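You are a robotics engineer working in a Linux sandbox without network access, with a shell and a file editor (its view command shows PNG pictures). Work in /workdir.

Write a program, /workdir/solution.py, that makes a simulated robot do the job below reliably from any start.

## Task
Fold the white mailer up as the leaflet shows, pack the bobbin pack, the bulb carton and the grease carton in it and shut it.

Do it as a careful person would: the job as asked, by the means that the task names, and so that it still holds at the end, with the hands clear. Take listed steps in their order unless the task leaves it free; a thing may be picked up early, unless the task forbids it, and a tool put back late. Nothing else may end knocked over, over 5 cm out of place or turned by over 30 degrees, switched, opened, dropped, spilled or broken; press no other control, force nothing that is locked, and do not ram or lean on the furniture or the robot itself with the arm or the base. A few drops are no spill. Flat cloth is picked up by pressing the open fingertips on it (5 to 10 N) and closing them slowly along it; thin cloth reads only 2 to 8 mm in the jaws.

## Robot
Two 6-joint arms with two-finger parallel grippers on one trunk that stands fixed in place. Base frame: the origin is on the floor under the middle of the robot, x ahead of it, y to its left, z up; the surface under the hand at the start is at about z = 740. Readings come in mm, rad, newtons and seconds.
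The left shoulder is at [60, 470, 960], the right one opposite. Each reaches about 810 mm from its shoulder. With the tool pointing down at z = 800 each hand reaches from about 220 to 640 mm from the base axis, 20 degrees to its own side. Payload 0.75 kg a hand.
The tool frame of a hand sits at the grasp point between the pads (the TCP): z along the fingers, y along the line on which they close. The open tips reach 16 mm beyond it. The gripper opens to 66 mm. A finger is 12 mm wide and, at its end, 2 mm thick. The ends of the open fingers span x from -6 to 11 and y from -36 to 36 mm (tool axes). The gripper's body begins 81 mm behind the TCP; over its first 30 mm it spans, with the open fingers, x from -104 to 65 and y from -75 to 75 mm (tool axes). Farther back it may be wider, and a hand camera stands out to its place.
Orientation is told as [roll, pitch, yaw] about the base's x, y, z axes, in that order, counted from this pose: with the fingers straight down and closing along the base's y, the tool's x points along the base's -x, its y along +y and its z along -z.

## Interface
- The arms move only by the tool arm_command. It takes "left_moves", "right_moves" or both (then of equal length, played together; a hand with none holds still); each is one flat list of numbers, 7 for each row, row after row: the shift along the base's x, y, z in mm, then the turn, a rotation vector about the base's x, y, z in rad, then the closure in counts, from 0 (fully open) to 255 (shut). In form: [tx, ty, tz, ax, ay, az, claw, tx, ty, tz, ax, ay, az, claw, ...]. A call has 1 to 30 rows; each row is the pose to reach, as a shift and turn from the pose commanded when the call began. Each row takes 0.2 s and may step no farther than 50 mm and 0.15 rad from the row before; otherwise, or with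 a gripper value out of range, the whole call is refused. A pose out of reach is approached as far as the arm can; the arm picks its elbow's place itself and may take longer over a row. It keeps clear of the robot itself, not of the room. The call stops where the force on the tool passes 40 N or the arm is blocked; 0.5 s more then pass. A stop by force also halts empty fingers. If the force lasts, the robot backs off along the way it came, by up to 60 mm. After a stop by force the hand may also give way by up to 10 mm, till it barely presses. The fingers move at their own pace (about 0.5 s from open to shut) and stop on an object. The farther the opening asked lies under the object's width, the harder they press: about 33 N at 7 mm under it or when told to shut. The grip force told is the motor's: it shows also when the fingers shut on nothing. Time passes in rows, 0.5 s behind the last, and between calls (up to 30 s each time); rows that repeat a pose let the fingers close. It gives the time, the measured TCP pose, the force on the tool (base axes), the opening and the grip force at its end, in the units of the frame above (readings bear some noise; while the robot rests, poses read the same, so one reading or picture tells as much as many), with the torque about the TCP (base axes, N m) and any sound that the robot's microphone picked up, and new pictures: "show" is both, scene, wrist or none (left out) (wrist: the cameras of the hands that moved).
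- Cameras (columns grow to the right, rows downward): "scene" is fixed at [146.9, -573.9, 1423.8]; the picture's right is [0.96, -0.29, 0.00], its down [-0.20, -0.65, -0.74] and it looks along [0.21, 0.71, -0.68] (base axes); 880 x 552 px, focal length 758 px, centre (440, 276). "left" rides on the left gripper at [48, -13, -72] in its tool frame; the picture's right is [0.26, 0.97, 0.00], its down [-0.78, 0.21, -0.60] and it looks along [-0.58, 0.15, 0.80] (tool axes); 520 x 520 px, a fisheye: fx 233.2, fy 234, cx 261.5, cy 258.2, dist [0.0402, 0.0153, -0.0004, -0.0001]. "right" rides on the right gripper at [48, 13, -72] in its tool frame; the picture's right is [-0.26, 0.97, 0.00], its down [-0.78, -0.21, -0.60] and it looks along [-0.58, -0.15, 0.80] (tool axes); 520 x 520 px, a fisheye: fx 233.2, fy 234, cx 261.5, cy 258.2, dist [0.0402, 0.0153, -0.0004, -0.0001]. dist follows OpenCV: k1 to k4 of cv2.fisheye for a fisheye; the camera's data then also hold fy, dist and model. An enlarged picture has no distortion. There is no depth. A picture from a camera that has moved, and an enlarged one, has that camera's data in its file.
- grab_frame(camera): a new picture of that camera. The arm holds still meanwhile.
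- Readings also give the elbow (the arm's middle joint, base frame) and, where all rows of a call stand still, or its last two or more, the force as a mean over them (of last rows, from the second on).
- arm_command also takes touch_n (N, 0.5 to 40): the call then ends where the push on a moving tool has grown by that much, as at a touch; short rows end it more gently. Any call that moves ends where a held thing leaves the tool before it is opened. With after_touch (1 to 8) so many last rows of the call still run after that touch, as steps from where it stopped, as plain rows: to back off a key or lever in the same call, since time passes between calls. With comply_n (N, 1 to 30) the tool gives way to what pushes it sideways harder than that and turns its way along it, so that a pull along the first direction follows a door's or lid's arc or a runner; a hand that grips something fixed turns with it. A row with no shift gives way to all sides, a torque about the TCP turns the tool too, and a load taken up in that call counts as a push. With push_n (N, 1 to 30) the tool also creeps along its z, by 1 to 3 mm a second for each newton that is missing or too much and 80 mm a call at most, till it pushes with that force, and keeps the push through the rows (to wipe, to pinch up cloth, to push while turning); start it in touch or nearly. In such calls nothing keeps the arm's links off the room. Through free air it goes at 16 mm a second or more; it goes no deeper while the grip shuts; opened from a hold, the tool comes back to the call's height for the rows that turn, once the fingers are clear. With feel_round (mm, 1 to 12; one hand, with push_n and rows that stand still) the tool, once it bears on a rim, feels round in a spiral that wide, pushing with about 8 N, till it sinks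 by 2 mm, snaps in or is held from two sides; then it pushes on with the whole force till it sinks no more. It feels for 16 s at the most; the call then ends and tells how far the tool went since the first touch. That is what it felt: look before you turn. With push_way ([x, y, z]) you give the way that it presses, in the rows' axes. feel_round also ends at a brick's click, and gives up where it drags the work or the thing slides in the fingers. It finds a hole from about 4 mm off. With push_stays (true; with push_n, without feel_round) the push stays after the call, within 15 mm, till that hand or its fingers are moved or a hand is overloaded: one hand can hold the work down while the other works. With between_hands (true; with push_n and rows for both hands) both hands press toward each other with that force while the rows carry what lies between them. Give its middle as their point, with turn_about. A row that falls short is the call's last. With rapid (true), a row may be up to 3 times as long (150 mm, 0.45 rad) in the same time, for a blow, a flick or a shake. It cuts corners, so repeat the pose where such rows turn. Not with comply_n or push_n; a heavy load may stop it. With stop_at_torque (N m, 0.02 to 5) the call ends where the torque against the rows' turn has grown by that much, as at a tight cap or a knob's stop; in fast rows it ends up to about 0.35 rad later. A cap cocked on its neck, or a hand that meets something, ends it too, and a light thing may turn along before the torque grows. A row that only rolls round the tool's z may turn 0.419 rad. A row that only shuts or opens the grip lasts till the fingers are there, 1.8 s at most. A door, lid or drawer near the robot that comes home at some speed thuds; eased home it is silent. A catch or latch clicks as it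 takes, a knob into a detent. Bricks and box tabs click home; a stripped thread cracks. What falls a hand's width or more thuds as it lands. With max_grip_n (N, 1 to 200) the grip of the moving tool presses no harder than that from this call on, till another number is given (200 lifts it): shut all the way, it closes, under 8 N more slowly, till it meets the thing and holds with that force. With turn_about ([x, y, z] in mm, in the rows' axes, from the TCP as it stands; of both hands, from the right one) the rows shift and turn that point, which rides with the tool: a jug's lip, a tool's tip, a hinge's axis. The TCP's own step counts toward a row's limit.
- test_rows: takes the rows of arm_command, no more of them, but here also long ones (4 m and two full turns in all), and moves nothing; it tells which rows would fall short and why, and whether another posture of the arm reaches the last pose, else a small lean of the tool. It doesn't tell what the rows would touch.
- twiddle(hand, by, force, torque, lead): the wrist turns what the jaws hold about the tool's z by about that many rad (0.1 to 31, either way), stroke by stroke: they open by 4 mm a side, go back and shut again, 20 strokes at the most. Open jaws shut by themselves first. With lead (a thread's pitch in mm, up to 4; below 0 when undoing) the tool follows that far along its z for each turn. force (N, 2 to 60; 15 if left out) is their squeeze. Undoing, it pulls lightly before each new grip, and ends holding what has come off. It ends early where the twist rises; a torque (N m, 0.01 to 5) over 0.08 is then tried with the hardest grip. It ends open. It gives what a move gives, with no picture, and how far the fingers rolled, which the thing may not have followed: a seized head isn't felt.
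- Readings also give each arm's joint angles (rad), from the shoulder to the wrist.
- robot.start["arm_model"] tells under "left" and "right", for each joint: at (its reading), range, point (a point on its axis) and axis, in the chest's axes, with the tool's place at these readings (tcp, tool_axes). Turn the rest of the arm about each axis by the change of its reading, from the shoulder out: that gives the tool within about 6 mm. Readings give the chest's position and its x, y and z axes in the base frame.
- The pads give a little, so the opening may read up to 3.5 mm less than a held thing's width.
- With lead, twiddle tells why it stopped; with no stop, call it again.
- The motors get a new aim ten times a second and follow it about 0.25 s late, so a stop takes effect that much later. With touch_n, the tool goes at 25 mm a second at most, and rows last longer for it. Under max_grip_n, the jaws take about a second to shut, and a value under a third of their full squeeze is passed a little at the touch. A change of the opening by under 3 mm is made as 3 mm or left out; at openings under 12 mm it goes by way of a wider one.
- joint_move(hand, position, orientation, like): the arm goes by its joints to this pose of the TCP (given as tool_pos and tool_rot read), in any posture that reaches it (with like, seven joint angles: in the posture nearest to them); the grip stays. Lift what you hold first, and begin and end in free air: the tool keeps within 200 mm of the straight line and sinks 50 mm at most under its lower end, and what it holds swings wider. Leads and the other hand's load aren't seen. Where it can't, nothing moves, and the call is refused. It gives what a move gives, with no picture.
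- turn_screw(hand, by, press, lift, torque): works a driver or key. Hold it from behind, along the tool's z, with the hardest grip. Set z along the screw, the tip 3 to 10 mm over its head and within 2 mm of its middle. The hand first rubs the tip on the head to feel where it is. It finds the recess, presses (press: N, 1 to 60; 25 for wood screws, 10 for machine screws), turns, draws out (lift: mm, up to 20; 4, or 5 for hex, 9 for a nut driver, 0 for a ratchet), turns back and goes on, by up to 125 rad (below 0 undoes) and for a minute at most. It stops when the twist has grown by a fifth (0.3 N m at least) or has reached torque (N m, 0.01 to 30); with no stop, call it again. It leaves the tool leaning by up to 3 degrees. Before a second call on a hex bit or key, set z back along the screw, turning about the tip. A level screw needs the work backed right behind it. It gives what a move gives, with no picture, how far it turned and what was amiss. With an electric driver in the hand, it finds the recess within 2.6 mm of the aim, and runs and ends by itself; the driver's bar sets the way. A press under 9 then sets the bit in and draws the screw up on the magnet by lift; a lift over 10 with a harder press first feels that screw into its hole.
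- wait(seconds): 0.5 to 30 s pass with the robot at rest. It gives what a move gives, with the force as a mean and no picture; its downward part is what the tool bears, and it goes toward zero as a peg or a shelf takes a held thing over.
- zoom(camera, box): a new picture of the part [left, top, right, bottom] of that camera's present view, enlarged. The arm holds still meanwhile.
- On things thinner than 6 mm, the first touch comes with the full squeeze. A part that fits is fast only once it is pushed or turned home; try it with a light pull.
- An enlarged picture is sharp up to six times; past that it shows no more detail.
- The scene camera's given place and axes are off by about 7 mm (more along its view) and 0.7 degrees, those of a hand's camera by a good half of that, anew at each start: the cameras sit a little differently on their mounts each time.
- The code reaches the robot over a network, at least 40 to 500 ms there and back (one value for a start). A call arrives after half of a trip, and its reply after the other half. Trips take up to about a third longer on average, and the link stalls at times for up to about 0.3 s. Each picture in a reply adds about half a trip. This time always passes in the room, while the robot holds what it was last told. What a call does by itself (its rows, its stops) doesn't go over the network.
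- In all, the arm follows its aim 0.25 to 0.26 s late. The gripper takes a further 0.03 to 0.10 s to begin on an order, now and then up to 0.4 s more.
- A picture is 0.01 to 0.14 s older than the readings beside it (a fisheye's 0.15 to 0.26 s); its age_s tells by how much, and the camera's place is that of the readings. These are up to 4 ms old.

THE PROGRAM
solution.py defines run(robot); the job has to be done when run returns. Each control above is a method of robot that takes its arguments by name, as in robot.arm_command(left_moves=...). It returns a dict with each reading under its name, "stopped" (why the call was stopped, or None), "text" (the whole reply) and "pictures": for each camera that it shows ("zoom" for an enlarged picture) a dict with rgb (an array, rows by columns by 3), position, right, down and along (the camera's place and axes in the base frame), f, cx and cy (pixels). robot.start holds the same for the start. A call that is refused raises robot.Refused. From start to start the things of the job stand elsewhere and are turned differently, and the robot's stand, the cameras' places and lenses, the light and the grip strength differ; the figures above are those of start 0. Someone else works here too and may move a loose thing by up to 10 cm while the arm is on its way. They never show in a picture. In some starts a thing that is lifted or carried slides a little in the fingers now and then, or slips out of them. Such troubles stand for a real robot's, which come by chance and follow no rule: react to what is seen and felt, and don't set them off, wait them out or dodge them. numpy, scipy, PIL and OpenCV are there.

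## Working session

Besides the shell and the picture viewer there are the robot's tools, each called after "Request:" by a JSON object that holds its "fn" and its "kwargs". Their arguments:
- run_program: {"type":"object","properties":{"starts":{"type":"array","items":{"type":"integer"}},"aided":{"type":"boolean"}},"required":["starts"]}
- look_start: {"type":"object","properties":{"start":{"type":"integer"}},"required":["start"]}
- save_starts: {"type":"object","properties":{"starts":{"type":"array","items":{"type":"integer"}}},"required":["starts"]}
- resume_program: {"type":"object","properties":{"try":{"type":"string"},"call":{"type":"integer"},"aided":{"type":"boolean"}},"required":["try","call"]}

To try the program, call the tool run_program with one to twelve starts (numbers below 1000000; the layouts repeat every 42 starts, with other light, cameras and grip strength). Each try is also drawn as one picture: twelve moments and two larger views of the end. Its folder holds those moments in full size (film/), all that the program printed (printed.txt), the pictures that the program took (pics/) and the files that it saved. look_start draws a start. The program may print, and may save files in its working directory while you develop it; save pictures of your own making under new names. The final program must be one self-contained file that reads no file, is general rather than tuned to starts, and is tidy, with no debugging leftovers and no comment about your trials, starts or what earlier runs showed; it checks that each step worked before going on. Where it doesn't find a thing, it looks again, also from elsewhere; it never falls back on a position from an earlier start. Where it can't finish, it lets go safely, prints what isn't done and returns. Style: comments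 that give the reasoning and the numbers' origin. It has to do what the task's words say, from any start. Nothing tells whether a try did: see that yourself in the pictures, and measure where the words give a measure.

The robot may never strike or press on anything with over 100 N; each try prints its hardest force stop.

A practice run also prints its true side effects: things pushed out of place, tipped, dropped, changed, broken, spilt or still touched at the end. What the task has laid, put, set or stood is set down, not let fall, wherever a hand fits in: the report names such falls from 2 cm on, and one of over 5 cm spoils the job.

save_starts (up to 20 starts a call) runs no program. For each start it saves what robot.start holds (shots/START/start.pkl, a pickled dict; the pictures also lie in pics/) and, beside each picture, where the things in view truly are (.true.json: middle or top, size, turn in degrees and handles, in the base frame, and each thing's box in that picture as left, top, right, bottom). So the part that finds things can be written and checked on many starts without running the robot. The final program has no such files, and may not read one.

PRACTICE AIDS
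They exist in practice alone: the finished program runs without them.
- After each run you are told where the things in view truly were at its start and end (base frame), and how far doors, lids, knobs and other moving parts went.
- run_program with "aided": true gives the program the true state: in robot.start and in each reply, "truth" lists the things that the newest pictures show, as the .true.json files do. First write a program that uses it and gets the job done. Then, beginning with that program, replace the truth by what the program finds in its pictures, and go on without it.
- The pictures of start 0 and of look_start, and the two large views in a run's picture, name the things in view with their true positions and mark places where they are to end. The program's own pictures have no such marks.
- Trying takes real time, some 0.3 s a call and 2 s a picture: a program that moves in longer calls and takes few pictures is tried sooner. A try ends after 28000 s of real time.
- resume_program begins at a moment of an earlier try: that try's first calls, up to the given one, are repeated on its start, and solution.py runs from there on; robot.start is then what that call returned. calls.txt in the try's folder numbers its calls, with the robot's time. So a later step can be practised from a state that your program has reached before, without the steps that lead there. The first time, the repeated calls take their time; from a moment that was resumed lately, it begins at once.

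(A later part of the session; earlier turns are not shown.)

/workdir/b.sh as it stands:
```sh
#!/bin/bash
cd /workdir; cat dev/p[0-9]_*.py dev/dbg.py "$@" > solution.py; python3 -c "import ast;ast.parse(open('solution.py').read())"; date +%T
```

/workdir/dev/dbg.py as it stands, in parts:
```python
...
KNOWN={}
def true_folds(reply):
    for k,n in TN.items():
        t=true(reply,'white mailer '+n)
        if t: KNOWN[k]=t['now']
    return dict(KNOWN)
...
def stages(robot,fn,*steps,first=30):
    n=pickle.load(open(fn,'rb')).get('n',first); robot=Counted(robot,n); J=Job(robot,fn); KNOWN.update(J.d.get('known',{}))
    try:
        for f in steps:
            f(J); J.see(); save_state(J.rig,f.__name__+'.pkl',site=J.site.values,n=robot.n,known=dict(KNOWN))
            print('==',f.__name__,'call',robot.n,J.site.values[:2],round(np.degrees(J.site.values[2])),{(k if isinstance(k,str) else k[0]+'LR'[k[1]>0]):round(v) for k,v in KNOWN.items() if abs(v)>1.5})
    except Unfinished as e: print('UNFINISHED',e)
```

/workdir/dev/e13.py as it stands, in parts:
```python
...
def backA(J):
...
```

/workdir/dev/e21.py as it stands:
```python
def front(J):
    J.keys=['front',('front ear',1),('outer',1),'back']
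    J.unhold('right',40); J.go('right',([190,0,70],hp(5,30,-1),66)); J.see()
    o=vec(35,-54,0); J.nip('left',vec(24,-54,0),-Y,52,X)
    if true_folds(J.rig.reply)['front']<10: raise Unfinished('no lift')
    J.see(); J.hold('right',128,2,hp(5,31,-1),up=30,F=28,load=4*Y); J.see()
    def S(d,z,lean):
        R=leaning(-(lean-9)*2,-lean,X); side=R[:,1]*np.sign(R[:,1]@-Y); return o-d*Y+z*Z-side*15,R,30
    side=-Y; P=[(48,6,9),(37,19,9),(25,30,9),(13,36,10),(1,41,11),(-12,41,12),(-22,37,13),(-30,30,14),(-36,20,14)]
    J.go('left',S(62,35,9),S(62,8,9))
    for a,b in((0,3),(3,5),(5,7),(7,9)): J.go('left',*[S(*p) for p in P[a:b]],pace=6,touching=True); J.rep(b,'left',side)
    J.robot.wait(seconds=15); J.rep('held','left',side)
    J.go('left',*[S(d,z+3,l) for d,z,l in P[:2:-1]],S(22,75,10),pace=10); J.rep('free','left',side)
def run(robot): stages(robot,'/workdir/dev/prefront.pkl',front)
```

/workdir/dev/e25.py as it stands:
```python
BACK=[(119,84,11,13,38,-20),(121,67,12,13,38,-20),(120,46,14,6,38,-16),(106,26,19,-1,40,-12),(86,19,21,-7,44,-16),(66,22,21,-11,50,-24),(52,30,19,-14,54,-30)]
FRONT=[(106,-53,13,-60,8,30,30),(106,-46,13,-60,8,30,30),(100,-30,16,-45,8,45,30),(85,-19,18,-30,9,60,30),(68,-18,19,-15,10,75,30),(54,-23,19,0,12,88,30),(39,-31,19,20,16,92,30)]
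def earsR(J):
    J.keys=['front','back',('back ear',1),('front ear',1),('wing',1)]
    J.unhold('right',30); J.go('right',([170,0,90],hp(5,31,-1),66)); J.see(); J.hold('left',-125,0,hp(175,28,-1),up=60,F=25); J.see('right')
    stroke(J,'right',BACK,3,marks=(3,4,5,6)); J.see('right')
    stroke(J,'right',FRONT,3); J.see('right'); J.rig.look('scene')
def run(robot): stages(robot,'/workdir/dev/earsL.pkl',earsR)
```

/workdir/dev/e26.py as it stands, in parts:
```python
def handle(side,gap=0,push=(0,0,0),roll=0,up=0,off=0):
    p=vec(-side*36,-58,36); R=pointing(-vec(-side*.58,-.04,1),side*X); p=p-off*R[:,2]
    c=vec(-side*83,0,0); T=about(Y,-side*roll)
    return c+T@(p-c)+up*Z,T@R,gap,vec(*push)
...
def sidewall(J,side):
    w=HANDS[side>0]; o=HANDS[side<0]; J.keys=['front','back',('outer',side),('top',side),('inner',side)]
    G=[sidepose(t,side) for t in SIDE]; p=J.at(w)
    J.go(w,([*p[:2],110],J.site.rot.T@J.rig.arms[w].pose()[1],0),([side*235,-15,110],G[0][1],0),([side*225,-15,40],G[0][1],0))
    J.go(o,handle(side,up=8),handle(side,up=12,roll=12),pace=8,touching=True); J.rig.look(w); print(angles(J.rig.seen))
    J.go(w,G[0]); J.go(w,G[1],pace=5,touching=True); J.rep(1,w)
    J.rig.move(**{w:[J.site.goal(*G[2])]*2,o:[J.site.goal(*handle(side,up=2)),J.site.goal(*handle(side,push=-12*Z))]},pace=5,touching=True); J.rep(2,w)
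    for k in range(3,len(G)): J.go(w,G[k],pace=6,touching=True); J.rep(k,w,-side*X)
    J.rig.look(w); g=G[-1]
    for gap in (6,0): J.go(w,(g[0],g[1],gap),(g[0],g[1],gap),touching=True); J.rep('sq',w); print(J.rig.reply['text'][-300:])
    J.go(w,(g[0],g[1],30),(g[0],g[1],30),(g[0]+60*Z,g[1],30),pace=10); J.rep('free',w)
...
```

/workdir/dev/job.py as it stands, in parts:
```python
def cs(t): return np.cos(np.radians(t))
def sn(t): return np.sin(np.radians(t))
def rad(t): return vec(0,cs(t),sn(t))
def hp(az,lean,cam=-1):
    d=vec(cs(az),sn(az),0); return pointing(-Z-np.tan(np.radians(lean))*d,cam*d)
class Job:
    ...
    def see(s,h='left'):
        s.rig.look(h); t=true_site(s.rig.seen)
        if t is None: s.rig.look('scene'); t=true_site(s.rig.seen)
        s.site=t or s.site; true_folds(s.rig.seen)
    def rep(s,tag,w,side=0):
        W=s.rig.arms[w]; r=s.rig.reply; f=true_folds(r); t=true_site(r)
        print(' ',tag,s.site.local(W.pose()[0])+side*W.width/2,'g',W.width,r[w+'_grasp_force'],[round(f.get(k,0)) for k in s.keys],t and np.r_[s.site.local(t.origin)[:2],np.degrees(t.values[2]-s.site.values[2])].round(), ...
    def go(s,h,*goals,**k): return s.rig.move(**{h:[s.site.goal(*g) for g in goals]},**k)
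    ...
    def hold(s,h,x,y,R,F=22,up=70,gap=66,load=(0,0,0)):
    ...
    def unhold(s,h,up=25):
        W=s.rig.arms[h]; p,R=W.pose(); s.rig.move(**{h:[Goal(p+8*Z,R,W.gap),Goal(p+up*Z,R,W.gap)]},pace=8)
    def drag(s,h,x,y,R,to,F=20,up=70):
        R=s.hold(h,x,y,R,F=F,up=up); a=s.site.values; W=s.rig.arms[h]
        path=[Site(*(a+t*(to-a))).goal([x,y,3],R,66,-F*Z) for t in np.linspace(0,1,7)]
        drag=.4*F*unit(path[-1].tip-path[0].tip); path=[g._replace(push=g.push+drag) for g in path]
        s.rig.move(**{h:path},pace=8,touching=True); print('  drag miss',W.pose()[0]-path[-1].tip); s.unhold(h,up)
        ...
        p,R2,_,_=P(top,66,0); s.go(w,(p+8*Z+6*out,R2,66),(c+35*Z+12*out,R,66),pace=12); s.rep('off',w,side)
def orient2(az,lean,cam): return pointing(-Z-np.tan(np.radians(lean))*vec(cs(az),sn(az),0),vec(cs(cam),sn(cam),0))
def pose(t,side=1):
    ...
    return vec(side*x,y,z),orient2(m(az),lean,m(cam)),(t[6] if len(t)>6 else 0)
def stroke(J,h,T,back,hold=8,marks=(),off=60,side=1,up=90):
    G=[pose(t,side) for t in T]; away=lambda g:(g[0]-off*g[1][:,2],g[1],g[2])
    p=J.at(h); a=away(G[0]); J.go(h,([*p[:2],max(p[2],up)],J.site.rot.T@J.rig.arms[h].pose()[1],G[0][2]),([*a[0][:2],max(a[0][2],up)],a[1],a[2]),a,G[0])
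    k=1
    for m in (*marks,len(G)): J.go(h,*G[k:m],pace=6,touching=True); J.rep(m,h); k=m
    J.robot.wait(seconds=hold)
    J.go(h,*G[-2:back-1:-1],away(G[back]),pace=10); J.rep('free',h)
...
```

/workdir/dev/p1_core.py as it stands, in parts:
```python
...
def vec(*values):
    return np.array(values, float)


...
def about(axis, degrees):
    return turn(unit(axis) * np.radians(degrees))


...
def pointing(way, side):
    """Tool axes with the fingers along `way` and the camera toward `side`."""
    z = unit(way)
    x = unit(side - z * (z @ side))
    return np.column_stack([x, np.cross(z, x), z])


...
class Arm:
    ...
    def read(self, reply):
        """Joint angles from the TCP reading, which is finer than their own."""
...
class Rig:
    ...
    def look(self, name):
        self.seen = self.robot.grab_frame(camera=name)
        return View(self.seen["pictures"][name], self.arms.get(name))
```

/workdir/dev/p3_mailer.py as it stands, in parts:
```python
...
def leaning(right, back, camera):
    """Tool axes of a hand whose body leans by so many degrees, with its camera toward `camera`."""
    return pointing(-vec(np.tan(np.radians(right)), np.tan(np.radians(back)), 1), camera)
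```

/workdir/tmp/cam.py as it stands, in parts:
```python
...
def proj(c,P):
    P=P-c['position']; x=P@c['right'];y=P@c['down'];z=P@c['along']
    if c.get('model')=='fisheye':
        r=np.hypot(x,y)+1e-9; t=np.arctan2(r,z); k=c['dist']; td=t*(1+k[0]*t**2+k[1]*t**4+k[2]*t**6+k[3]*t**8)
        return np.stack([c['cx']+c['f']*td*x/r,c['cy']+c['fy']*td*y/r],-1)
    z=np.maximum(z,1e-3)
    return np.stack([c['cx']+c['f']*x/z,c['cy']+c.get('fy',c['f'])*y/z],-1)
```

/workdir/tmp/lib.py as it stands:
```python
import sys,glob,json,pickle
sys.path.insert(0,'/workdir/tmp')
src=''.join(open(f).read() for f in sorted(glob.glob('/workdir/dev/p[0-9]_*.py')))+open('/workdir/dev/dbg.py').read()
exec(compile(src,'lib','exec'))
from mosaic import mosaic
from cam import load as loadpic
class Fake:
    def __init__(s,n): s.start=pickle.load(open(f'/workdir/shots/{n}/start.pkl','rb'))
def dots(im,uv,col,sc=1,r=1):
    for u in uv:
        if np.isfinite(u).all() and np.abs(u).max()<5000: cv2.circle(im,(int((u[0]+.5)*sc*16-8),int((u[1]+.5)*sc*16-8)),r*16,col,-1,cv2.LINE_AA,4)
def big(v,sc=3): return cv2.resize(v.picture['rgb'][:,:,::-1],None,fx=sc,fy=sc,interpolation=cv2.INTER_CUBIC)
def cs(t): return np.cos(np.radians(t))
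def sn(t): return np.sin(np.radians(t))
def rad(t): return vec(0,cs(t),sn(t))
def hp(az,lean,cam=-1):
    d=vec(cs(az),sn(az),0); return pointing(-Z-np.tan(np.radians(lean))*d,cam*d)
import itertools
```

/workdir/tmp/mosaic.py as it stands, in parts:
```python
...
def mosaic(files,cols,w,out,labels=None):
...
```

View /workdir/tmp/m.png

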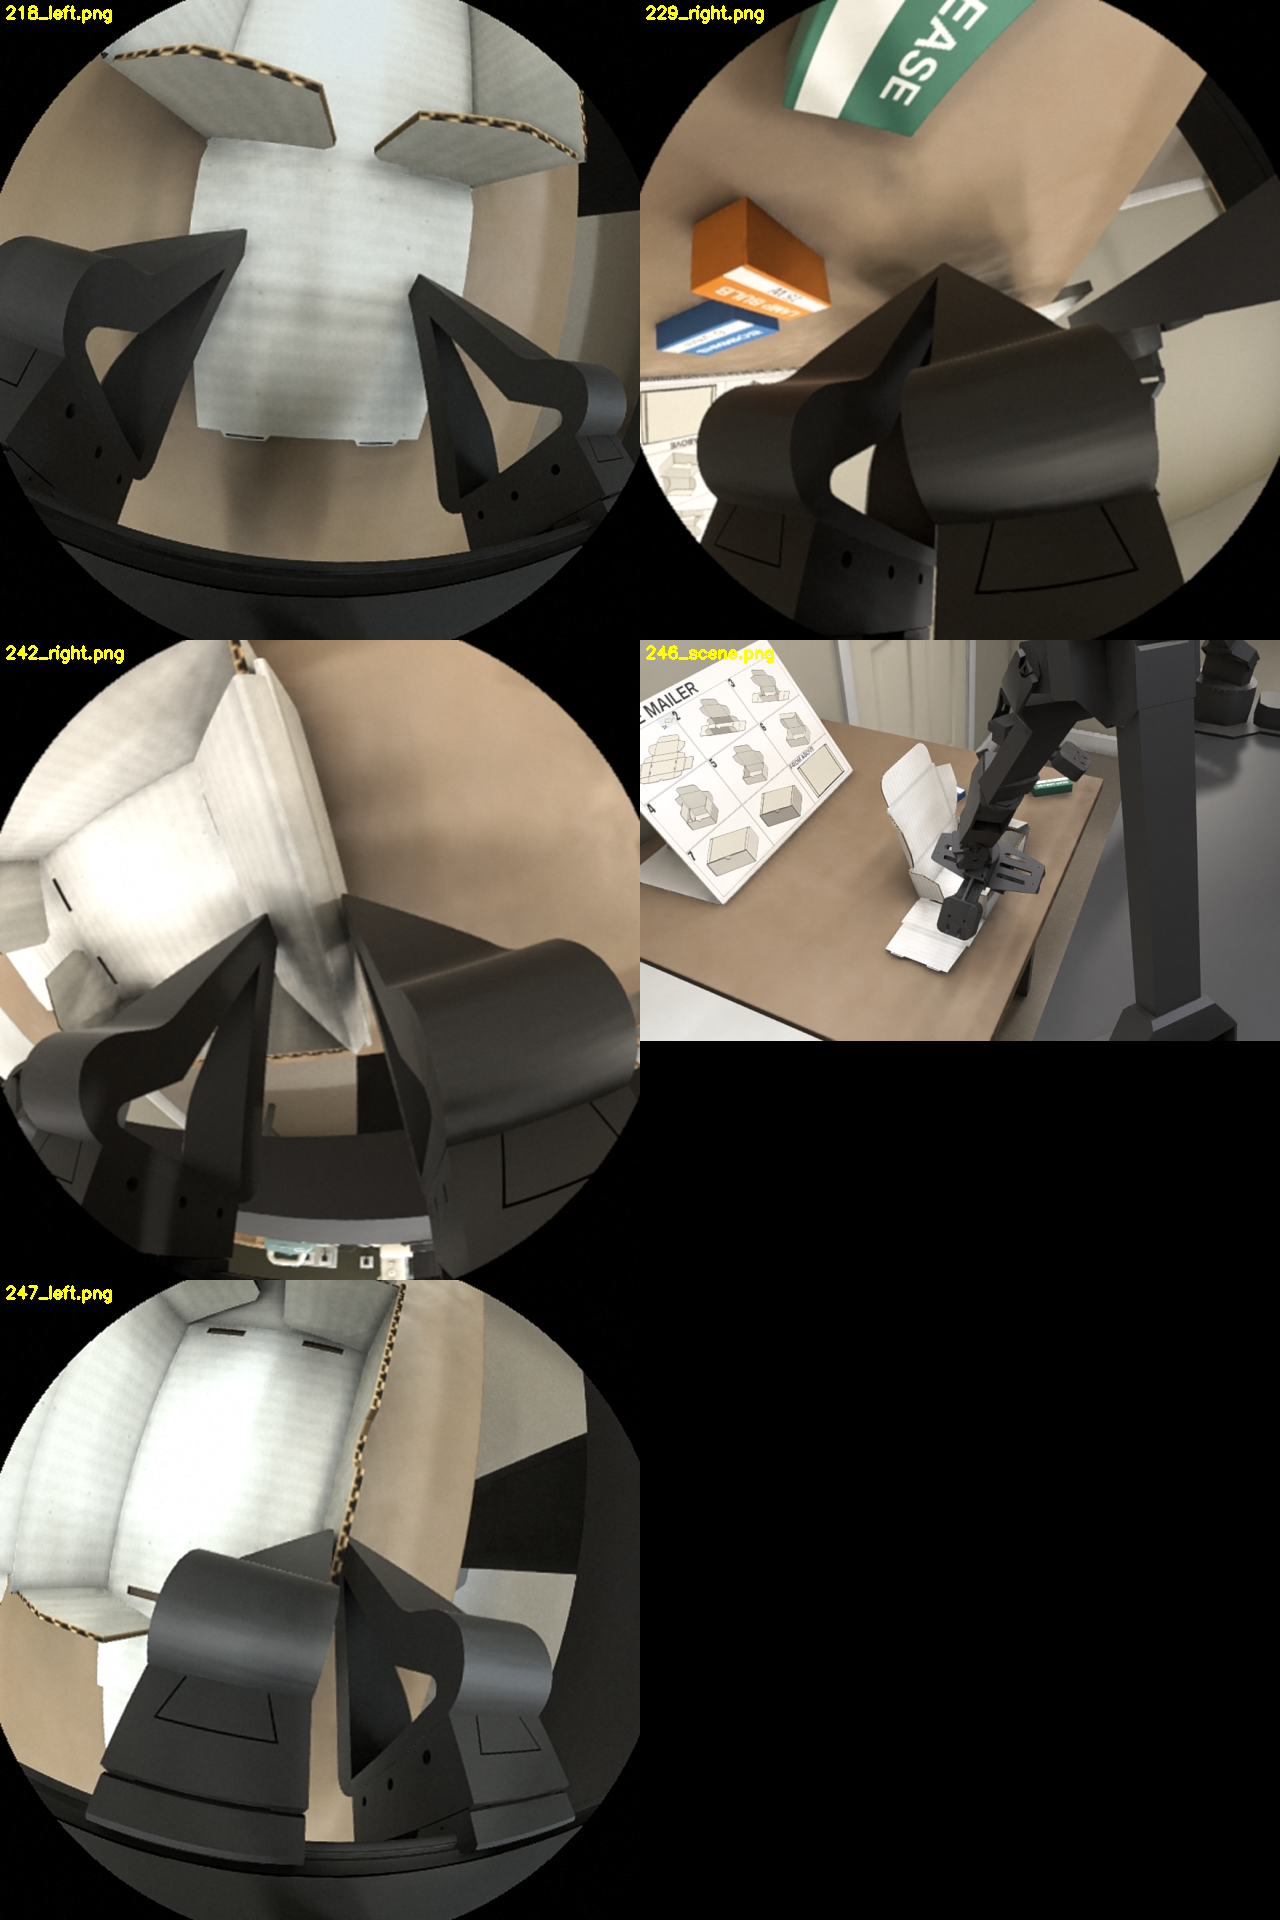

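```bash
cd /workdir && cat runs/041_start39/printed.txt | head -20; echo; cat runs/050_start39/printed.txt | tail -9; echo; cat runs/052_start39/printed.txt | tail -12;  cat runs/055_start39/printed.txt | tail -12; grep -n "parts that move" -r runs/056_start39/* | head -2; cat runs/056_start39/calls.txt | tail -5 | cut -c1-200
```

```text
  hold right [-1.  -0.9  0.5 -0.2] -1.0 [ 2.   2.3 23.1]
  biased [-0.5 -0.1  0.4] [ 3.3  1.4 23.9]
  70 [-56.   78.2  49.8] g 0.0 25.6 [52, 60, 0, -1] [ 1. -2.  1.] 
  88 [-4.2 63.2 55.6] g 0.0 25.4 [52, 79, 0, -2] [ 1. -4.  2.] 
  110 [14.1 44.4 52.3] g 0.0 26.0 [52, 94, 0, -2] [  0. -11.   5.] 
  135 [13.2 23.1 43.8] g 0.0 26.2 [52, 119, 0, -2] [  0. -11.   5.] 
  152 [13.1 15.1 33.2] g 0.0 26.0 [52, 136, 0, -2] [  0. -11.   5.] 
  held [13.1 15.1 33.2] g 0.0 26.0 [52, 136, 0, -2] [  0. -11.   5.] 
  free [-201.   127.7  119.9] g 0.0 25.8 [51, 79, 0, -1] [  0. -11.   5.] 
== backB call 82 [300. 115.] -81 {'back': 79, 'wingL': 51}
  hold right [ 0.8 -0.4  0.3] 0.3 [ 3.4  3.6 19.8]
  drag miss [-16.1  10.1   2.7]
== dragB call 93 [368. 113.] -89 {'back': 77, 'wingL': 51}
  hold right [-0.2] 0 [-2.7 -3.4 21.4]
  biased [ 0.5  0.4 -0.2] [-4.1 -3.1 21.1]
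  stair -6 [-1.5 -1.9 -2. ]
  in [  25.7 -109.9   -2.2] g 36.5 2.9 [0, 0, 0, 0] [0. 0. 0.] 
  top [ 23.  -57.2  42. ] g 0.6 0.0 [0, 1, 0, 0] [-1.  3. -1.] 
  off [  24.1 -113.8    4.3] g 40.0 0.0 [0, 1, 0, 0] [-1.  3. -1.] 
  90 [ 23.2 -56.4  39.7] g 30.1 0.0 [0, 1, 0, 0] [-1.  3. -1.] 

  hold right [-0.9  0.4  0. ] -0.3 [-1.9 -2.1 23. ]
  biased [ 0.3  0.2 -0.1] [-4.3 -2.5 22.8]
  3 [ 35.  -94.8  24.7] g 31.0 2.9 [38, 0, 0, 76] [0. 0. 0.] 
  5 [ 39.4 -68.1  38.5] g 30.7 2.2 [72, 0, 0, 76] [0. 1. 0.] 
  7 [ 40.1 -41.6  38.8] g 30.7 1.2 [111, 0, 0, 76] [0. 1. 0.] 
  9 [ 40.  -25.9  28.7] g 30.7 1.9 [140, -5, 0, 76] [0. 1. 0.] 
  held [ 40.  -25.9  28.7] g 30.7 1.9 [140, -5, 0, 76] [0. 1. 0.] 
  free [ 34.7 -75.9  76. ] g 30.1 0.0 [86, -8, 0, 76] [0. 1. 0.] 
== front call 126 [371. 111.] -89 {'front': 86, 'back': 76, 'front earL': -8, 'wingL': 51, 'front earR': -8}

  4 [107.6  33.8  12.7] g 0.0 25.9 [80, 72, 50, -7] [0. 0. 0.] 
  5 [105.2  45.5  27. ] g 0.0 26.0 [80, 72, 52, -7] [-1.  0.  0.] 
  6 [100.   70.6  34.5] g 0.0 25.6 [80, 72, 49, -7] [-3.  2.  0.] 
  7 [88.2 79.5 22.5] g 0.0 25.6 [80, 72, 83, -7] [-5.  6.  2.] 
  free [133.4  23.2  72. ] g 0.0 25.8 [80, 72, 49, -7] [ -3. -15.  -6.] 
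  3 [ 98.6 -34.   15.3] g 30.1 1.1 [81, 72, 49, 21] [0. 0. 0.] 
  4 [ 85.6 -21.8  16.6] g 30.1 0.1 [81, 72, 49, 50] [0. 0. 0.] 
  5 [ 70.4 -18.   17.5] g 30.1 0.7 [81, 72, 49, 77] [0. 0. 0.] 
  6 [ 56.1 -21.1  17.8] g 30.1 0.5 [81, 70, 49, 103] [0. 0. 0.] 
  7 [ 40.7 -28.   19.9] g 30.1 0.3 [80, 70, 49, 138] [0. 0. 0.] 
  free [ 94.3 -26.1  72.4] g 30.1 0.0 [80, 70, 49, 82] [0. 0. 0.] 
== earsR call 172 [354. 114.] -95 {'front': 80, 'back': 70, 'front earL': 86, 'back earL': 83, 'back earR': 49, 'wingL': 41, 'wingR': 35, 'front earR': 82}
  hold left [ 0.9 -0.3] 0.6 [-4.6  1.1 21. ]
  3 [124.2  52.2  11.1] g 0.0 25.3 [80, 72, 14, -7, 0] [0. 0. 0.] 
  4 [109.6  27.3  15.6] g 0.0 25.7 [80, 72, 47, -7, 0] [0. 0. 0.] 
  5 [89.8 21.4 18. ] g 0.0 25.4 [80, 72, 74, -7, 0] [0. 0. 0.] 
  6 [68.  23.8 19.9] g 0.0 25.6 [80, 72, 106, -7, 0] [0. 0. 0.] 
  7 [52.4 29.2 18.5] g 0.0 25.9 [80, 74, 131, -7, 0] [0. 0. 0.] 
  free [144.7  25.7  61.2] g 0.0 25.4 [80, 74, 78, -7, 0] [0. 0. 0.] 
  7 [ 42.6 -26.   18.9] g 30.1 0.9 [82, 74, 78, 132, 0] [0. 1. 0.] 
  free [ 94.1 -22.8  73.8] g 30.1 0.1 [82, 74, 78, 78, 0] [0. 1. 0.] 
== earsR call 168 [371. 109.] -90 {'front': 82, 'back': 74, 'front earL': 87, 'back earL': 83, 'back earR': 78, 'wingL': 51, 'front earR': 78}
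192 491.5 s arm_command
193 492.5 s arm_command
194 494.8 s arm_command
195 494.9 s grab_frame
196 495.1 s grab_frame
```

```bash
cd /workdir && cat > dev/e27.py <<'E'
def backB(J):
    J.keys=[('wing',-1),'back','lid',('back ear',1),('outer',1)]
    J.go('right',([110,-30,40],leaning(25,0,-X),66))
    J.hold('right',128,-48,hp(8,31,1),up=40,F=28,load=-5*Y); J.see()
    T=np.array([(45,-65,52,42,238),(62,-65,47,33,240),(75,-50,38,25,255),(85,-10,30,20,260),(95,15,30,24,255),(110,15,24,40,250),(125,15,20,50,250),(160,5,18,72,265)],float)
    def B(th,off=0,F=0):
        x,lam,el,roll=[np.interp(th,T[:,0],T[:,k]) for k in (1,2,3,4)]
        b=-sn(lam)*X+cs(lam)*rad(el)
        return vec(x,54,1.5)+np.interp(th,(45,80,130,160),(45,55,55,48))*rad(th)+4*rad(th-90)+off*vec(-1,.2,.35),pointing(-b,X)@about(Z,roll),0,F*rad(th+90)
    J.go('left',([-200,130,110],B(45)[1],0),B(36,90),B(36))
    def free(tag):
        J.go('left',*[B(t) for t in np.linspace(140,70,8)],pace=15); log=[]
        for s in (.5,5,15,30,30,30): log.append(true_folds(J.robot.wait(seconds=s))['back'])
        print(tag,log)
    J.go('left',*[B(t) for t in np.linspace(40,152,20)],pace=8,touching=True); J.rep('152','left'); J.rig.look('scene')
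    free('no hold')
    J.go('left',*[B(t) for t in np.linspace(72,152,14)],pace=8,touching=True); J.rep('152','left')
    for _ in range(4): J.robot.wait(seconds=30)
    free('120 s')
    J.go('left',*[B(t) for t in np.linspace(72,152,14)],pace=8,touching=True); J.rep('152','left')
    for F in (4,8,12): J.go('left',B(152,F=F),touching=True); J.rep(F,'left')
    J.robot.wait(seconds=15); J.rig.look('scene'); free('pressed'); J.rep('end','left')
def run(robot): stages(robot,'/workdir/dev/backA.pkl',backB)
E
./b.sh dev/job.py dev/e27.py
```

```text
02:19:46
```

Request:
{"fn": "resume_program", "kwargs": {"try": "032_start39", "call": 62, "aided": true}}

```text
start 39: the program ran to its end; ended at 692 s after 48 calls; force stops 0; side effects: parcel right front ear is still touched; parcel right side is still touched; picture: runs/057_start39/film.png
truly, at the start (base frame, mm): white mailer middle [320.0, 115.0, 741.0], turned -90.0 degrees; bobbin pack middle [511.0, -94.0, 748.0], turned -104.0 degrees; white mailer inside top [324.0, 115.0, 743.0], turned -90.0 degrees; bulb carton middle [423.0, -125.0, 753.0], turned 169.0 degrees; grease carton middle [324.0, -195.0, 750.0], turned -52.0 degrees; white mailer left back ear middle [399.0, 219.0, 741.0], turned to 0.0 degrees (shut 90.0, open 0.0); white mailer back wall middle [400.0, 115.0, 741.0], turned to -0.0 degrees (shut 90.0, open 0.0); white mailer left outer wall middle [319.0, 225.0, 741.0], turned to -0.0 degrees (shut 90.0, open 0.0); white mailer left lid wing middle [480.0, 207.0, 741.0], turned to 0.0 degrees (shut 90.0, open 0.0); white mailer left wall top middle [319.0, 255.0, 741.0], turned to 0.0 degrees (shut 90.0, open 0.0); white mailer lid middle [479.0, 115.0,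 741.0], turned to -0.0 degrees (shut 90.0, open 0.0); white mailer left inner wall middle [319.0, 284.0, 741.0], turned to 0.0 degrees (shut 90.0, open 0.0); white mailer left front ear middle [240.0, 218.0, 741.0], turned to -0.0 degrees (shut 90.0, open 0.0); white mailer front wall middle [239.0, 115.0, 741.0], turned to -0.0 degrees (shut 90.0, open 0.0); white mailer right back ear middle [399.0, 12.0, 741.0], turned to 0.0 degrees (shut 90.0, open 0.0); white mailer right lid wing middle [480.0, 24.0, 741.0], turned to 0.0 degrees (shut 90.0, open 0.0)
truly, at the end (base frame, mm): white mailer middle [290.0, 117.0, 742.0], turned -78.0 degrees; bobbin pack middle [511.0, -94.0, 748.0], turned -104.0 degrees; white mailer inside top [294.0, 118.0, 743.0], turned -78.0 degrees; bulb carton middle [423.0, -125.0, 753.0], turned 169.0 degrees; grease carton middle [324.0, -195.0, 750.0], turned -52.0 degrees; white mailer right front ear middle [235.0, -1.0, 741.0], turned to -0.0 degrees (shut 90.0, open 0.0); white mailer right wall top middle [320.0, -19.0, 741.0], turned to 1.0 degrees (shut 90.0, open 0.0); white mailer right outer wall middle [314.0, 10.0, 741.0], turned to -0.1 degrees (shut 90.0, open 0.0); white mailer right inner wall middle [327.0, -48.0, 742.0], turned to -0.0 degrees (shut 90.0, open 0.0); white mailer lid middle [355.0, 132.0, 846.0], turned to 0.5 degrees (shut 90.0, open 0.0); white mailer back wall middle [346.0, 130.0, 768.0], turned to 82.9 degrees (shut 90.0, open 0.0); white mailer left lid wing middle [323.0, 211.0, 849.0], turned to 50.9 degrees (shut 90.0, open 0.0); white mailer left back ear middle [324.0, 231.0, 766.0], turned to -0.6 degrees (shut 90.0, open 0.0); white mailer right back ear middle [369.0, 29.0, 766.0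], turned to -0.6 degrees (shut 90.0, open 0.0); white mailer tuck flap middle [364.0, 134.0, 921.0], turned to 0.0 degrees (shut 90.0, open 0.0); white mailer front wall middle [212.0, 100.0, 741.0], turned to -0.1 degrees (shut 90.0, open 0.0)
truly, parts that move: white mailer left back ear turns from 90 (shut) to 0 (open) degrees: 0 at the start, -10.2 to 0.1 on the way, -0.6 at the end; white mailer back wall turns from 90 (shut) to 0 (open) degrees: -0 at the start, -0 to 141.1 on the way, 82.9 at the end; white mailer left outer wall turns from 90 (shut) to 0 (open) degrees: -0 at the start, -0 to -0 on the way, 0 at the end; white mailer left lid wing turns from 90 (shut) to 0 (open) degrees: 0 at the start, 0 to 89.6 on the way, 50.9 at the end; white mailer left wall top turns from 90 (shut) to 0 (open) degrees: 0 at the start, 0 to 0 on the way, -0 at the end; white mailer lid turns from 90 (shut) to 0 (open) degrees: -0 at the start, -0.6 to 2.3 on the way, 0.5 at the end; white mailer left inner wall turns from 90 (shut) to 0 (open) degrees: 0 at the start, 0 to 0 on the way, -0 at the end; white mailer left front ear turns from 90 (shut) to 0 (open) degrees: -0 at the start, -0 to -0 on the way, -0 at the end
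  hold right [-0.9 -1.   0.1] -1.3 [ 4.2  1.7 26.7]
  biased [-0.6 -0.2  0.6] [ 4.6 -0.1 26. ]
  152 [12.3 15.2 31.3] g 0.0 26.2 [51, 129, 1, -1, 0] [ -0. -20.   8.] 
no hold [62.7, 62.7, 62.6, 62.6, 62.6, 62.6]
  152 [10.2 14.8 32.8] g 0.0 26.0 [51, 128, 1, -1, 0] [ -0. -20.   8.] 
120 s [72.9, 72.9, 72.9, 72.9, 72.8, 72.8]
  152 [10.  16.2 32.3] g 0.0 25.7 [51, 127, 1, -1, 0] [ -0. -20.   8.] 
  4 [ 8.8 14.  30.5] g 0.0 25.6 [51, 131, 1, -1, 0] [ -0. -20.   8.] 
  8 [ 7.5 12.1 29.9] g 0.0 25.6 [51, 133, 1, -1, 0] [ -0. -20.   8.] 
  12 [ 7.6  9.1 26.9] g 0.0 25.5 [51, 138, 1, -3, 0] [ -0. -21.   8.] 
pressed [83.0, 83.0, 83.0, 82.9, 82.9, 82.9]
  end [-54.5  76.1  47.5] g 0.0 25.6 [51, 83, 1, -1, 0] [ -0. -21.   9.] 
== backB call 110 [290. 117.] -78 {'back': 83, 'wingL': 51}
```

```bash
cd /workdir && python3 - <<'E'
import re
g=lambda f,a,b:(lambda s:s[s.index(a):s.index(b)])(open(f).read())
out='''def backB(J):
    J.keys=[('wing',-1),'back','lid',('back ear',1),('outer',1)]
    J.go('right',([110,-30,40],leaning(25,0,-X),66))
    J.hold('right',128,-48,hp(8,31,1),up=40,F=30); J.see()
    T=np.array([(45,-65,52,42,238),(62,-65,47,33,240),(75,-50,38,25,255),(85,0,30,20,260),(95,25,30,24,255),(110,25,24,40,250),(125,20,20,50,250),(160,5,18,72,265)],float)
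    def B(th,off=0,F=0):
        x,lam,el,roll=[np.interp(th,T[:,0],T[:,k]) for k in (1,2,3,4)]
        b=-sn(lam)*X+cs(lam)*rad(el)
        return vec(x,54,1.5)+np.interp(th,(45,80,130,160),(45,55,52,46))*rad(th)+4*rad(th-90)+off*vec(-1,.2,.35),pointing(-b,X)@about(Z,roll),0,F*rad(th+100)
    J.go('left',([-200,130,110],B(45)[1],0),B(36,90),B(36))
    J.go('left',*[B(t) for t in np.linspace(40,130,16)],pace=8,touching=True); J.rep('130','left')
    J.go('left',*[B(t) for t in np.linspace(120,72,6)],pace=15); J.see()
    J.go('left',*[B(t,F=np.interp(t,(110,150),(0,10))) for t in np.linspace(72,150,14)],pace=8,touching=True); J.rep('150','left')
    for F in (13,16):
        if KNOWN['back']<144: J.go('left',B(150,F=F),touching=True); J.rep(F,'left')
    J.robot.wait(seconds=20); J.rep('held','left')
    J.go('left',*[B(t) for t in np.linspace(140,80,10)],pace=15); J.go('left',B(78,60),(vec(-200,130,120),B(85)[1],0)); J.rep('free','left')
def dragB(J):
    J.unhold('right',15); J.go('left',([-200,0,150],leaning(-15,-10,X),66))
    J.drag('right',122,-10,hp(8,31,1),vec(388,100,-np.pi/2),up=20)
'''
out+=g('dev/e21.py','def front','def run')
e=g('dev/e22.py','def orient','def earsR').replace('def stroke','def stroke1').replace('    stroke(J','    stroke1(J').replace('marks=(3,4,5,6)','marks=()')
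out+=e+g('dev/e25.py','BACK=','def run').replace('marks=(3,4,5,6)','marks=()')+g('dev/e26.py','def handle','def run')
out=out.replace("; print(J.rig.reply['text'][-300:])","; print(J.rig.reply.get('sound'))").replace("for a,b in((0,3),(3,5),(5,7),(7,9))","for a,b in((0,9),)").replace("J.rep(k,w,-side*X)","J.rig.look(w); true_folds(J.rig.seen); J.rep(k,w,-side*X)")
open('dev/steps.py','w').write(out)
open('dev/e28.py','w').write("def run(robot): stages(robot,'/workdir/dev/backA.pkl',backB,dragB,front,earsL,earsR,sideR)\n")
E
./b.sh dev/job.py dev/steps.py dev/e28.py
```

```text
02:30:42
```

Request:
{"fn": "resume_program", "kwargs": {"try": "032_start39", "call": 62, "aided": true}}

```text
start 39: the program ran to its end; ended at 279 s after 42 calls; force stops 0; side effects: none; picture: runs/058_start39/film.png
truly, at the start (base frame, mm): white mailer middle [320.0, 115.0, 741.0], turned -90.0 degrees; bobbin pack middle [511.0, -94.0, 748.0], turned -104.0 degrees; white mailer inside top [324.0, 115.0, 743.0], turned -90.0 degrees; bulb carton middle [423.0, -125.0, 753.0], turned 169.0 degrees; grease carton middle [324.0, -195.0, 750.0], turned -52.0 degrees; white mailer left back ear middle [399.0, 219.0, 741.0], turned to 0.0 degrees (shut 90.0, open 0.0); white mailer back wall middle [400.0, 115.0, 741.0], turned to -0.0 degrees (shut 90.0, open 0.0); white mailer left outer wall middle [319.0, 225.0, 741.0], turned to -0.0 degrees (shut 90.0, open 0.0); white mailer left lid wing middle [480.0, 207.0, 741.0], turned to 0.0 degrees (shut 90.0, open 0.0); white mailer left wall top middle [319.0, 255.0, 741.0], turned to 0.0 degrees (shut 90.0, open 0.0); white mailer lid middle [479.0, 115.0, 741.0], turned to -0.0 degrees (shut 90.0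, open 0.0); white mailer left inner wall middle [319.0, 284.0, 741.0], turned to 0.0 degrees (shut 90.0, open 0.0); white mailer left front ear middle [240.0, 218.0, 741.0], turned to -0.0 degrees (shut 90.0, open 0.0); white mailer front wall middle [239.0, 115.0, 741.0], turned to -0.0 degrees (shut 90.0, open 0.0); white mailer right back ear middle [399.0, 12.0, 741.0], turned to 0.0 degrees (shut 90.0, open 0.0); white mailer right lid wing middle [480.0, 24.0, 741.0], turned to 0.0 degrees (shut 90.0, open 0.0)
truly, at the end (base frame, mm): white mailer middle [375.0, 101.0, 741.0], turned -89.0 degrees; bobbin pack middle [511.0, -94.0, 748.0], turned -104.0 degrees; white mailer inside top [379.0, 101.0, 743.0], turned -89.0 degrees; bulb carton middle [424.0, -125.0, 753.0], turned 168.0 degrees; grease carton middle [324.0, -195.0, 750.0], turned -52.0 degrees; white mailer front wall middle [295.0, 100.0, 743.0], turned to 3.7 degrees (shut 90.0, open 0.0); white mailer right inner wall middle [378.0, -68.0, 742.0], turned to 0.0 degrees (shut 90.0, open 0.0); white mailer right front ear middle [298.0, -3.0, 743.0], turned to 0.3 degrees (shut 90.0, open 0.0); white mailer right wall top middle [378.0, -39.0, 742.0], turned to 0.7 degrees (shut 90.0, open 0.0); white mailer right outer wall middle [377.0, -9.0, 742.0], turned to 0.3 degrees (shut 90.0, open 0.0); white mailer right back ear middle [445.0, 0.0, 763.0], turned to -12.7 degrees (shut 90.0, open 0.0); white mailer left front ear middle [295.0, 203.0, 743.0], turned to 0.3 degrees (shut 90.0, open 0.0); white mailer right lid wing middle [470.0, 12.0, 841.0], turned to 0.2 degrees (shut 90.0, open 0.0); white mailer back wall middle [439.0, 102.0, 766.0], turned to 68.2 degrees (shut 90.0,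 open 0.0); white mailer left outer wall middle [374.0, 211.0, 742.0], turned to 0.6 degrees (shut 90.0, open 0.0); white mailer lid middle [468.0, 103.0, 840.0], turned to 0.4 degrees (shut 90.0, open 0.0)
truly, parts that move: white mailer left back ear turns from 90 (shut) to 0 (open) degrees: 0 at the start, -29.3 to 0.1 on the way, -13.9 at the end; white mailer back wall turns from 90 (shut) to 0 (open) degrees: -0 at the start, -0 to 148.5 on the way, 68.2 at the end; white mailer left outer wall turns from 90 (shut) to 0 (open) degrees: -0 at the start, -0 to 0.6 on the way, 0.6 at the end; white mailer left lid wing turns from 90 (shut) to 0 (open) degrees: 0 at the start, 0 to 51.6 on the way, 51.4 at the end; white mailer left wall top turns from 90 (shut) to 0 (open) degrees: 0 at the start, 0 to 0 on the way, 0 at the end; white mailer lid turns from 90 (shut) to 0 (open) degrees: -0 at the start, -0.1 to 5 on the way, 0.4 at the end; white mailer left inner wall turns from 90 (shut) to 0 (open) degrees: 0 at the start, 0 to 0 on the way, 0 at the end; white mailer left front ear turns from 90 (shut) to 0 (open) degrees: -0 at the start, -0 to 0.3 on the way, 0.3 at the end
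  hold right [-1.  -0.5 -0.4  0.2] -1.3 [ 4.1  0.6 26.5]
  130 [22.1 25.3 44.6] g 0.0 26.1 [51, 116, 0, -2, 0] [ -1. -13.   5.] 
  150 [15.6 12.2 34.4] g 0.0 25.9 [51, 142, 5, -8, 0] [-0. -1.  0.] 
  13 [15.5 10.5 32.9] g 0.0 25.9 [51, 144, 5, -15, 0] [-0. -1.  0.] 
  held [15.5 10.5 32.9] g 0.0 25.9 [51, 144, 5, -15, 0] [-0. -1.  0.] 
  free [-201.7  131.7  121.6] g 0.0 25.7 [51, 89, 2, -14, 0] [-0. -1.  0.] 
== backB call 83 [297. 116.] -80 {'back': 89, 'back earL': -14, 'back earR': -14, 'topR': 2, 'wingL': 51}
  hold right [ 1.  -0.2] 0.7 [-2.5 -1.7 16.8]
  drag miss [-14.7   8.8   2.5]
== dragB call 93 [368. 104.] -88 {'back': 88, 'back earL': -14, 'back earR': -14, 'wingL': 51}
  level left [ 1. -1.] 0.8
  in [  23.1 -107.2   -1.4] g 61.8 8.6 [0, 0, 0, 87] [-1. -1.  0.] 
  nip [ 17.2 -73.8   6.6] g 14.7 0.0 [4, 0, 0, 66] [-4. -9. -1.] 
  off [  26.1 -121.3   34.6] g 65.9 0.0 [4, 0, 0, 68] [ 3.  7. -1.] 
UNFINISHED no lift
```

```bash
cd /workdir && cat tmp/rect.py tmp/cam.py tmp/mosaic.py; ls shots/0 shots/0/pics; cat shots/0/pics/000_scene.true.json | head -c 900
```

```text
import json,cv2,numpy as np
def rect(png,o,yaw,z,x0,x1,y0,y1,s):
    c=json.load(open(png[:-3]+'json')); im=cv2.imread(png)
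    a=np.radians(yaw); X,Y=np.meshgrid(np.arange(x0,x1,1/s),np.arange(y1,y0,-1/s))
    P=np.stack([o[0]+X*np.cos(a)-Y*np.sin(a),o[1]+X*np.sin(a)+Y*np.cos(a),X*0+z],-1)-c['position']
    d=P@c['along']; u=P@c['right']/d*c['f']+c['cx']; v=P@c['down']/d*c['f']+c['cy']
    return cv2.remap(im,u.astype('f4'),v.astype('f4'),cv2.INTER_CUBIC)
if __name__=='__main__':
    cv2.imwrite('tmp/r.png',rect('runs/005_start1/pics/006_zoom.png',(432,214),-96,742,-220,220,-140,290,3))
import numpy as np,cv2,json
def load(png):
    c=json.load(open(png[:-3]+'json')); c={k:(np.array(v) if isinstance(v,list) else v) for k,v in c.items()}
    c['rgb']=cv2.imread(png)[:,:,::-1].copy(); return c
def proj(c,P):
    P=P-c['position']; x=P@c['right'];y=P@c['down'];z=P@c['along']
    if c.get('model')=='fisheye':
        r=np.hypot(x,y)+1e-9; t=np.arctan2(r,z); k=c['dist']; td=t*(1+k[0]*t**2+k[1]*t**4+k[2]*t**6+k[3]*t**8)
        return np.stack([c['cx']+c['f']*td*x/r,c['cy']+c['fy']*td*y/r],-1)
    z=np.maximum(z,1e-3)
    return np.stack([c['cx']+c['f']*x/z,c['cy']+c.get('fy',c['f'])*y/z],-1)
import sys,cv2,numpy as np
def mosaic(files,cols,w,out,labels=None):
    ims=[]
    for i,f in enumerate(files):
        im=cv2.imread(f) if isinstance(f,str) else f
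        h=int(im.shape[0]*w/im.shape[1])
        im=cv2.resize(im,(w,h),interpolation=cv2.INTER_AREA if w<im.shape[1] else cv2.INTER_CUBIC)
        if labels: cv2.putText(im,str(labels[i]),(5,18),0,0.55,(0,255,255),2)
        ims.append(im)
    H=max(i.shape[0] for i in ims)
    ims=[np.pad(i,((0,H-i.shape[0]),(0,0),(0,0))) for i in ims]
    while len(ims)%cols: ims.append(np.zeros_like(ims[0]))
    cv2.imwrite(out,np.vstack([np.hstack(ims[i:i+cols]) for i in range(0,len(ims),cols)]))
if __name__=='__main__':
    mosaic(sys.argv[4:],int(sys.argv[2]),int(sys.argv[3]),sys.argv[1],[f.split('/')[-1] for f in sys.argv[4:]])
shots/0:
pics
start.pkl

shots/0/pics:
000_left.json
000_left.png
000_left.true.json
000_right.json
000_right.png
000_right.true.json
000_scene.json
000_scene.png
000_scene.true.json
{"time_s": 0.0, "things": [{"name": "white mailer", "centre": [300.0, 117.0, 741.0], "size": [166.0, 108.0, 3.0], "yaw": -119.0, "tilt": 0, "foot_top_z": [740.0, 743.0], "box": [356, 254, 458, 356]}, {"name": "bobbin pack", "centre": [345.0, -160.0, 748.0], "size": [48.0, 70.0, 17.0], "yaw": 141.0, "tilt": 0, "foot_top_z": [740.0, 757.0], "box": [477, 430, 543, 507]}, {"name": "white mailer inside", "top": [303.0, 115.0, 743.0], "size": [122.0, 81.0], "yaw": -119.0}, {"name": "bulb carton", "centre": [467.0, -135.0, 753.0], "size": [26.0, 62.0, 26.0], "yaw": -125.0, "tilt": 0, "foot_top_z": [740.0, 766.0], "box": [576, 397, 640, 443]}, {"name": "grease carton", "centre": [455.0, -222.0, 750.0], "size": [28.0, 80.0, 20.0], "yaw": 88.0, "tilt": 0, "foot_top_z": [740.0, 760.0], "box": [591, 466, 678, 517]}, {"name": "white mailer front wall", "centre": [230.0, 156.0, 741.0], "moves": "turns
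```

```bash
cd /workdir/tmp && cat > s20.py <<'E'
from lib import *
from cam import proj
ims=[]
for n in range(42):
    c=loadpic(f'/workdir/shots/{n}/pics/000_scene.png'); s=.2
    xs=np.arange(850,100,-1/s); ys=np.arange(600,-400,-1/s); P=np.stack([*np.meshgrid(xs,ys,indexing='ij'),np.full((len(xs),len(ys)),740.)],-1)
    uv=proj(c,P).astype('f4'); im=cv2.remap(cv2.GaussianBlur(c['rgb'][:,:,::-1],(0,0),1),uv[...,0],uv[...,1],cv2.INTER_LINEAR)
    for x in (181,400,600): cv2.line(im,(0,int((850-x)*s)),(199,int((850-x)*s)),(0,0,255) if x<200 else (255,100,0),1)
    cv2.line(im,(120,0),(120,150),(255,100,0),1); ims.append(im)
mosaic(ims,7,200,'m.png',list(range(42)))
E
python3 s20.py
```

```text
(no output)
```

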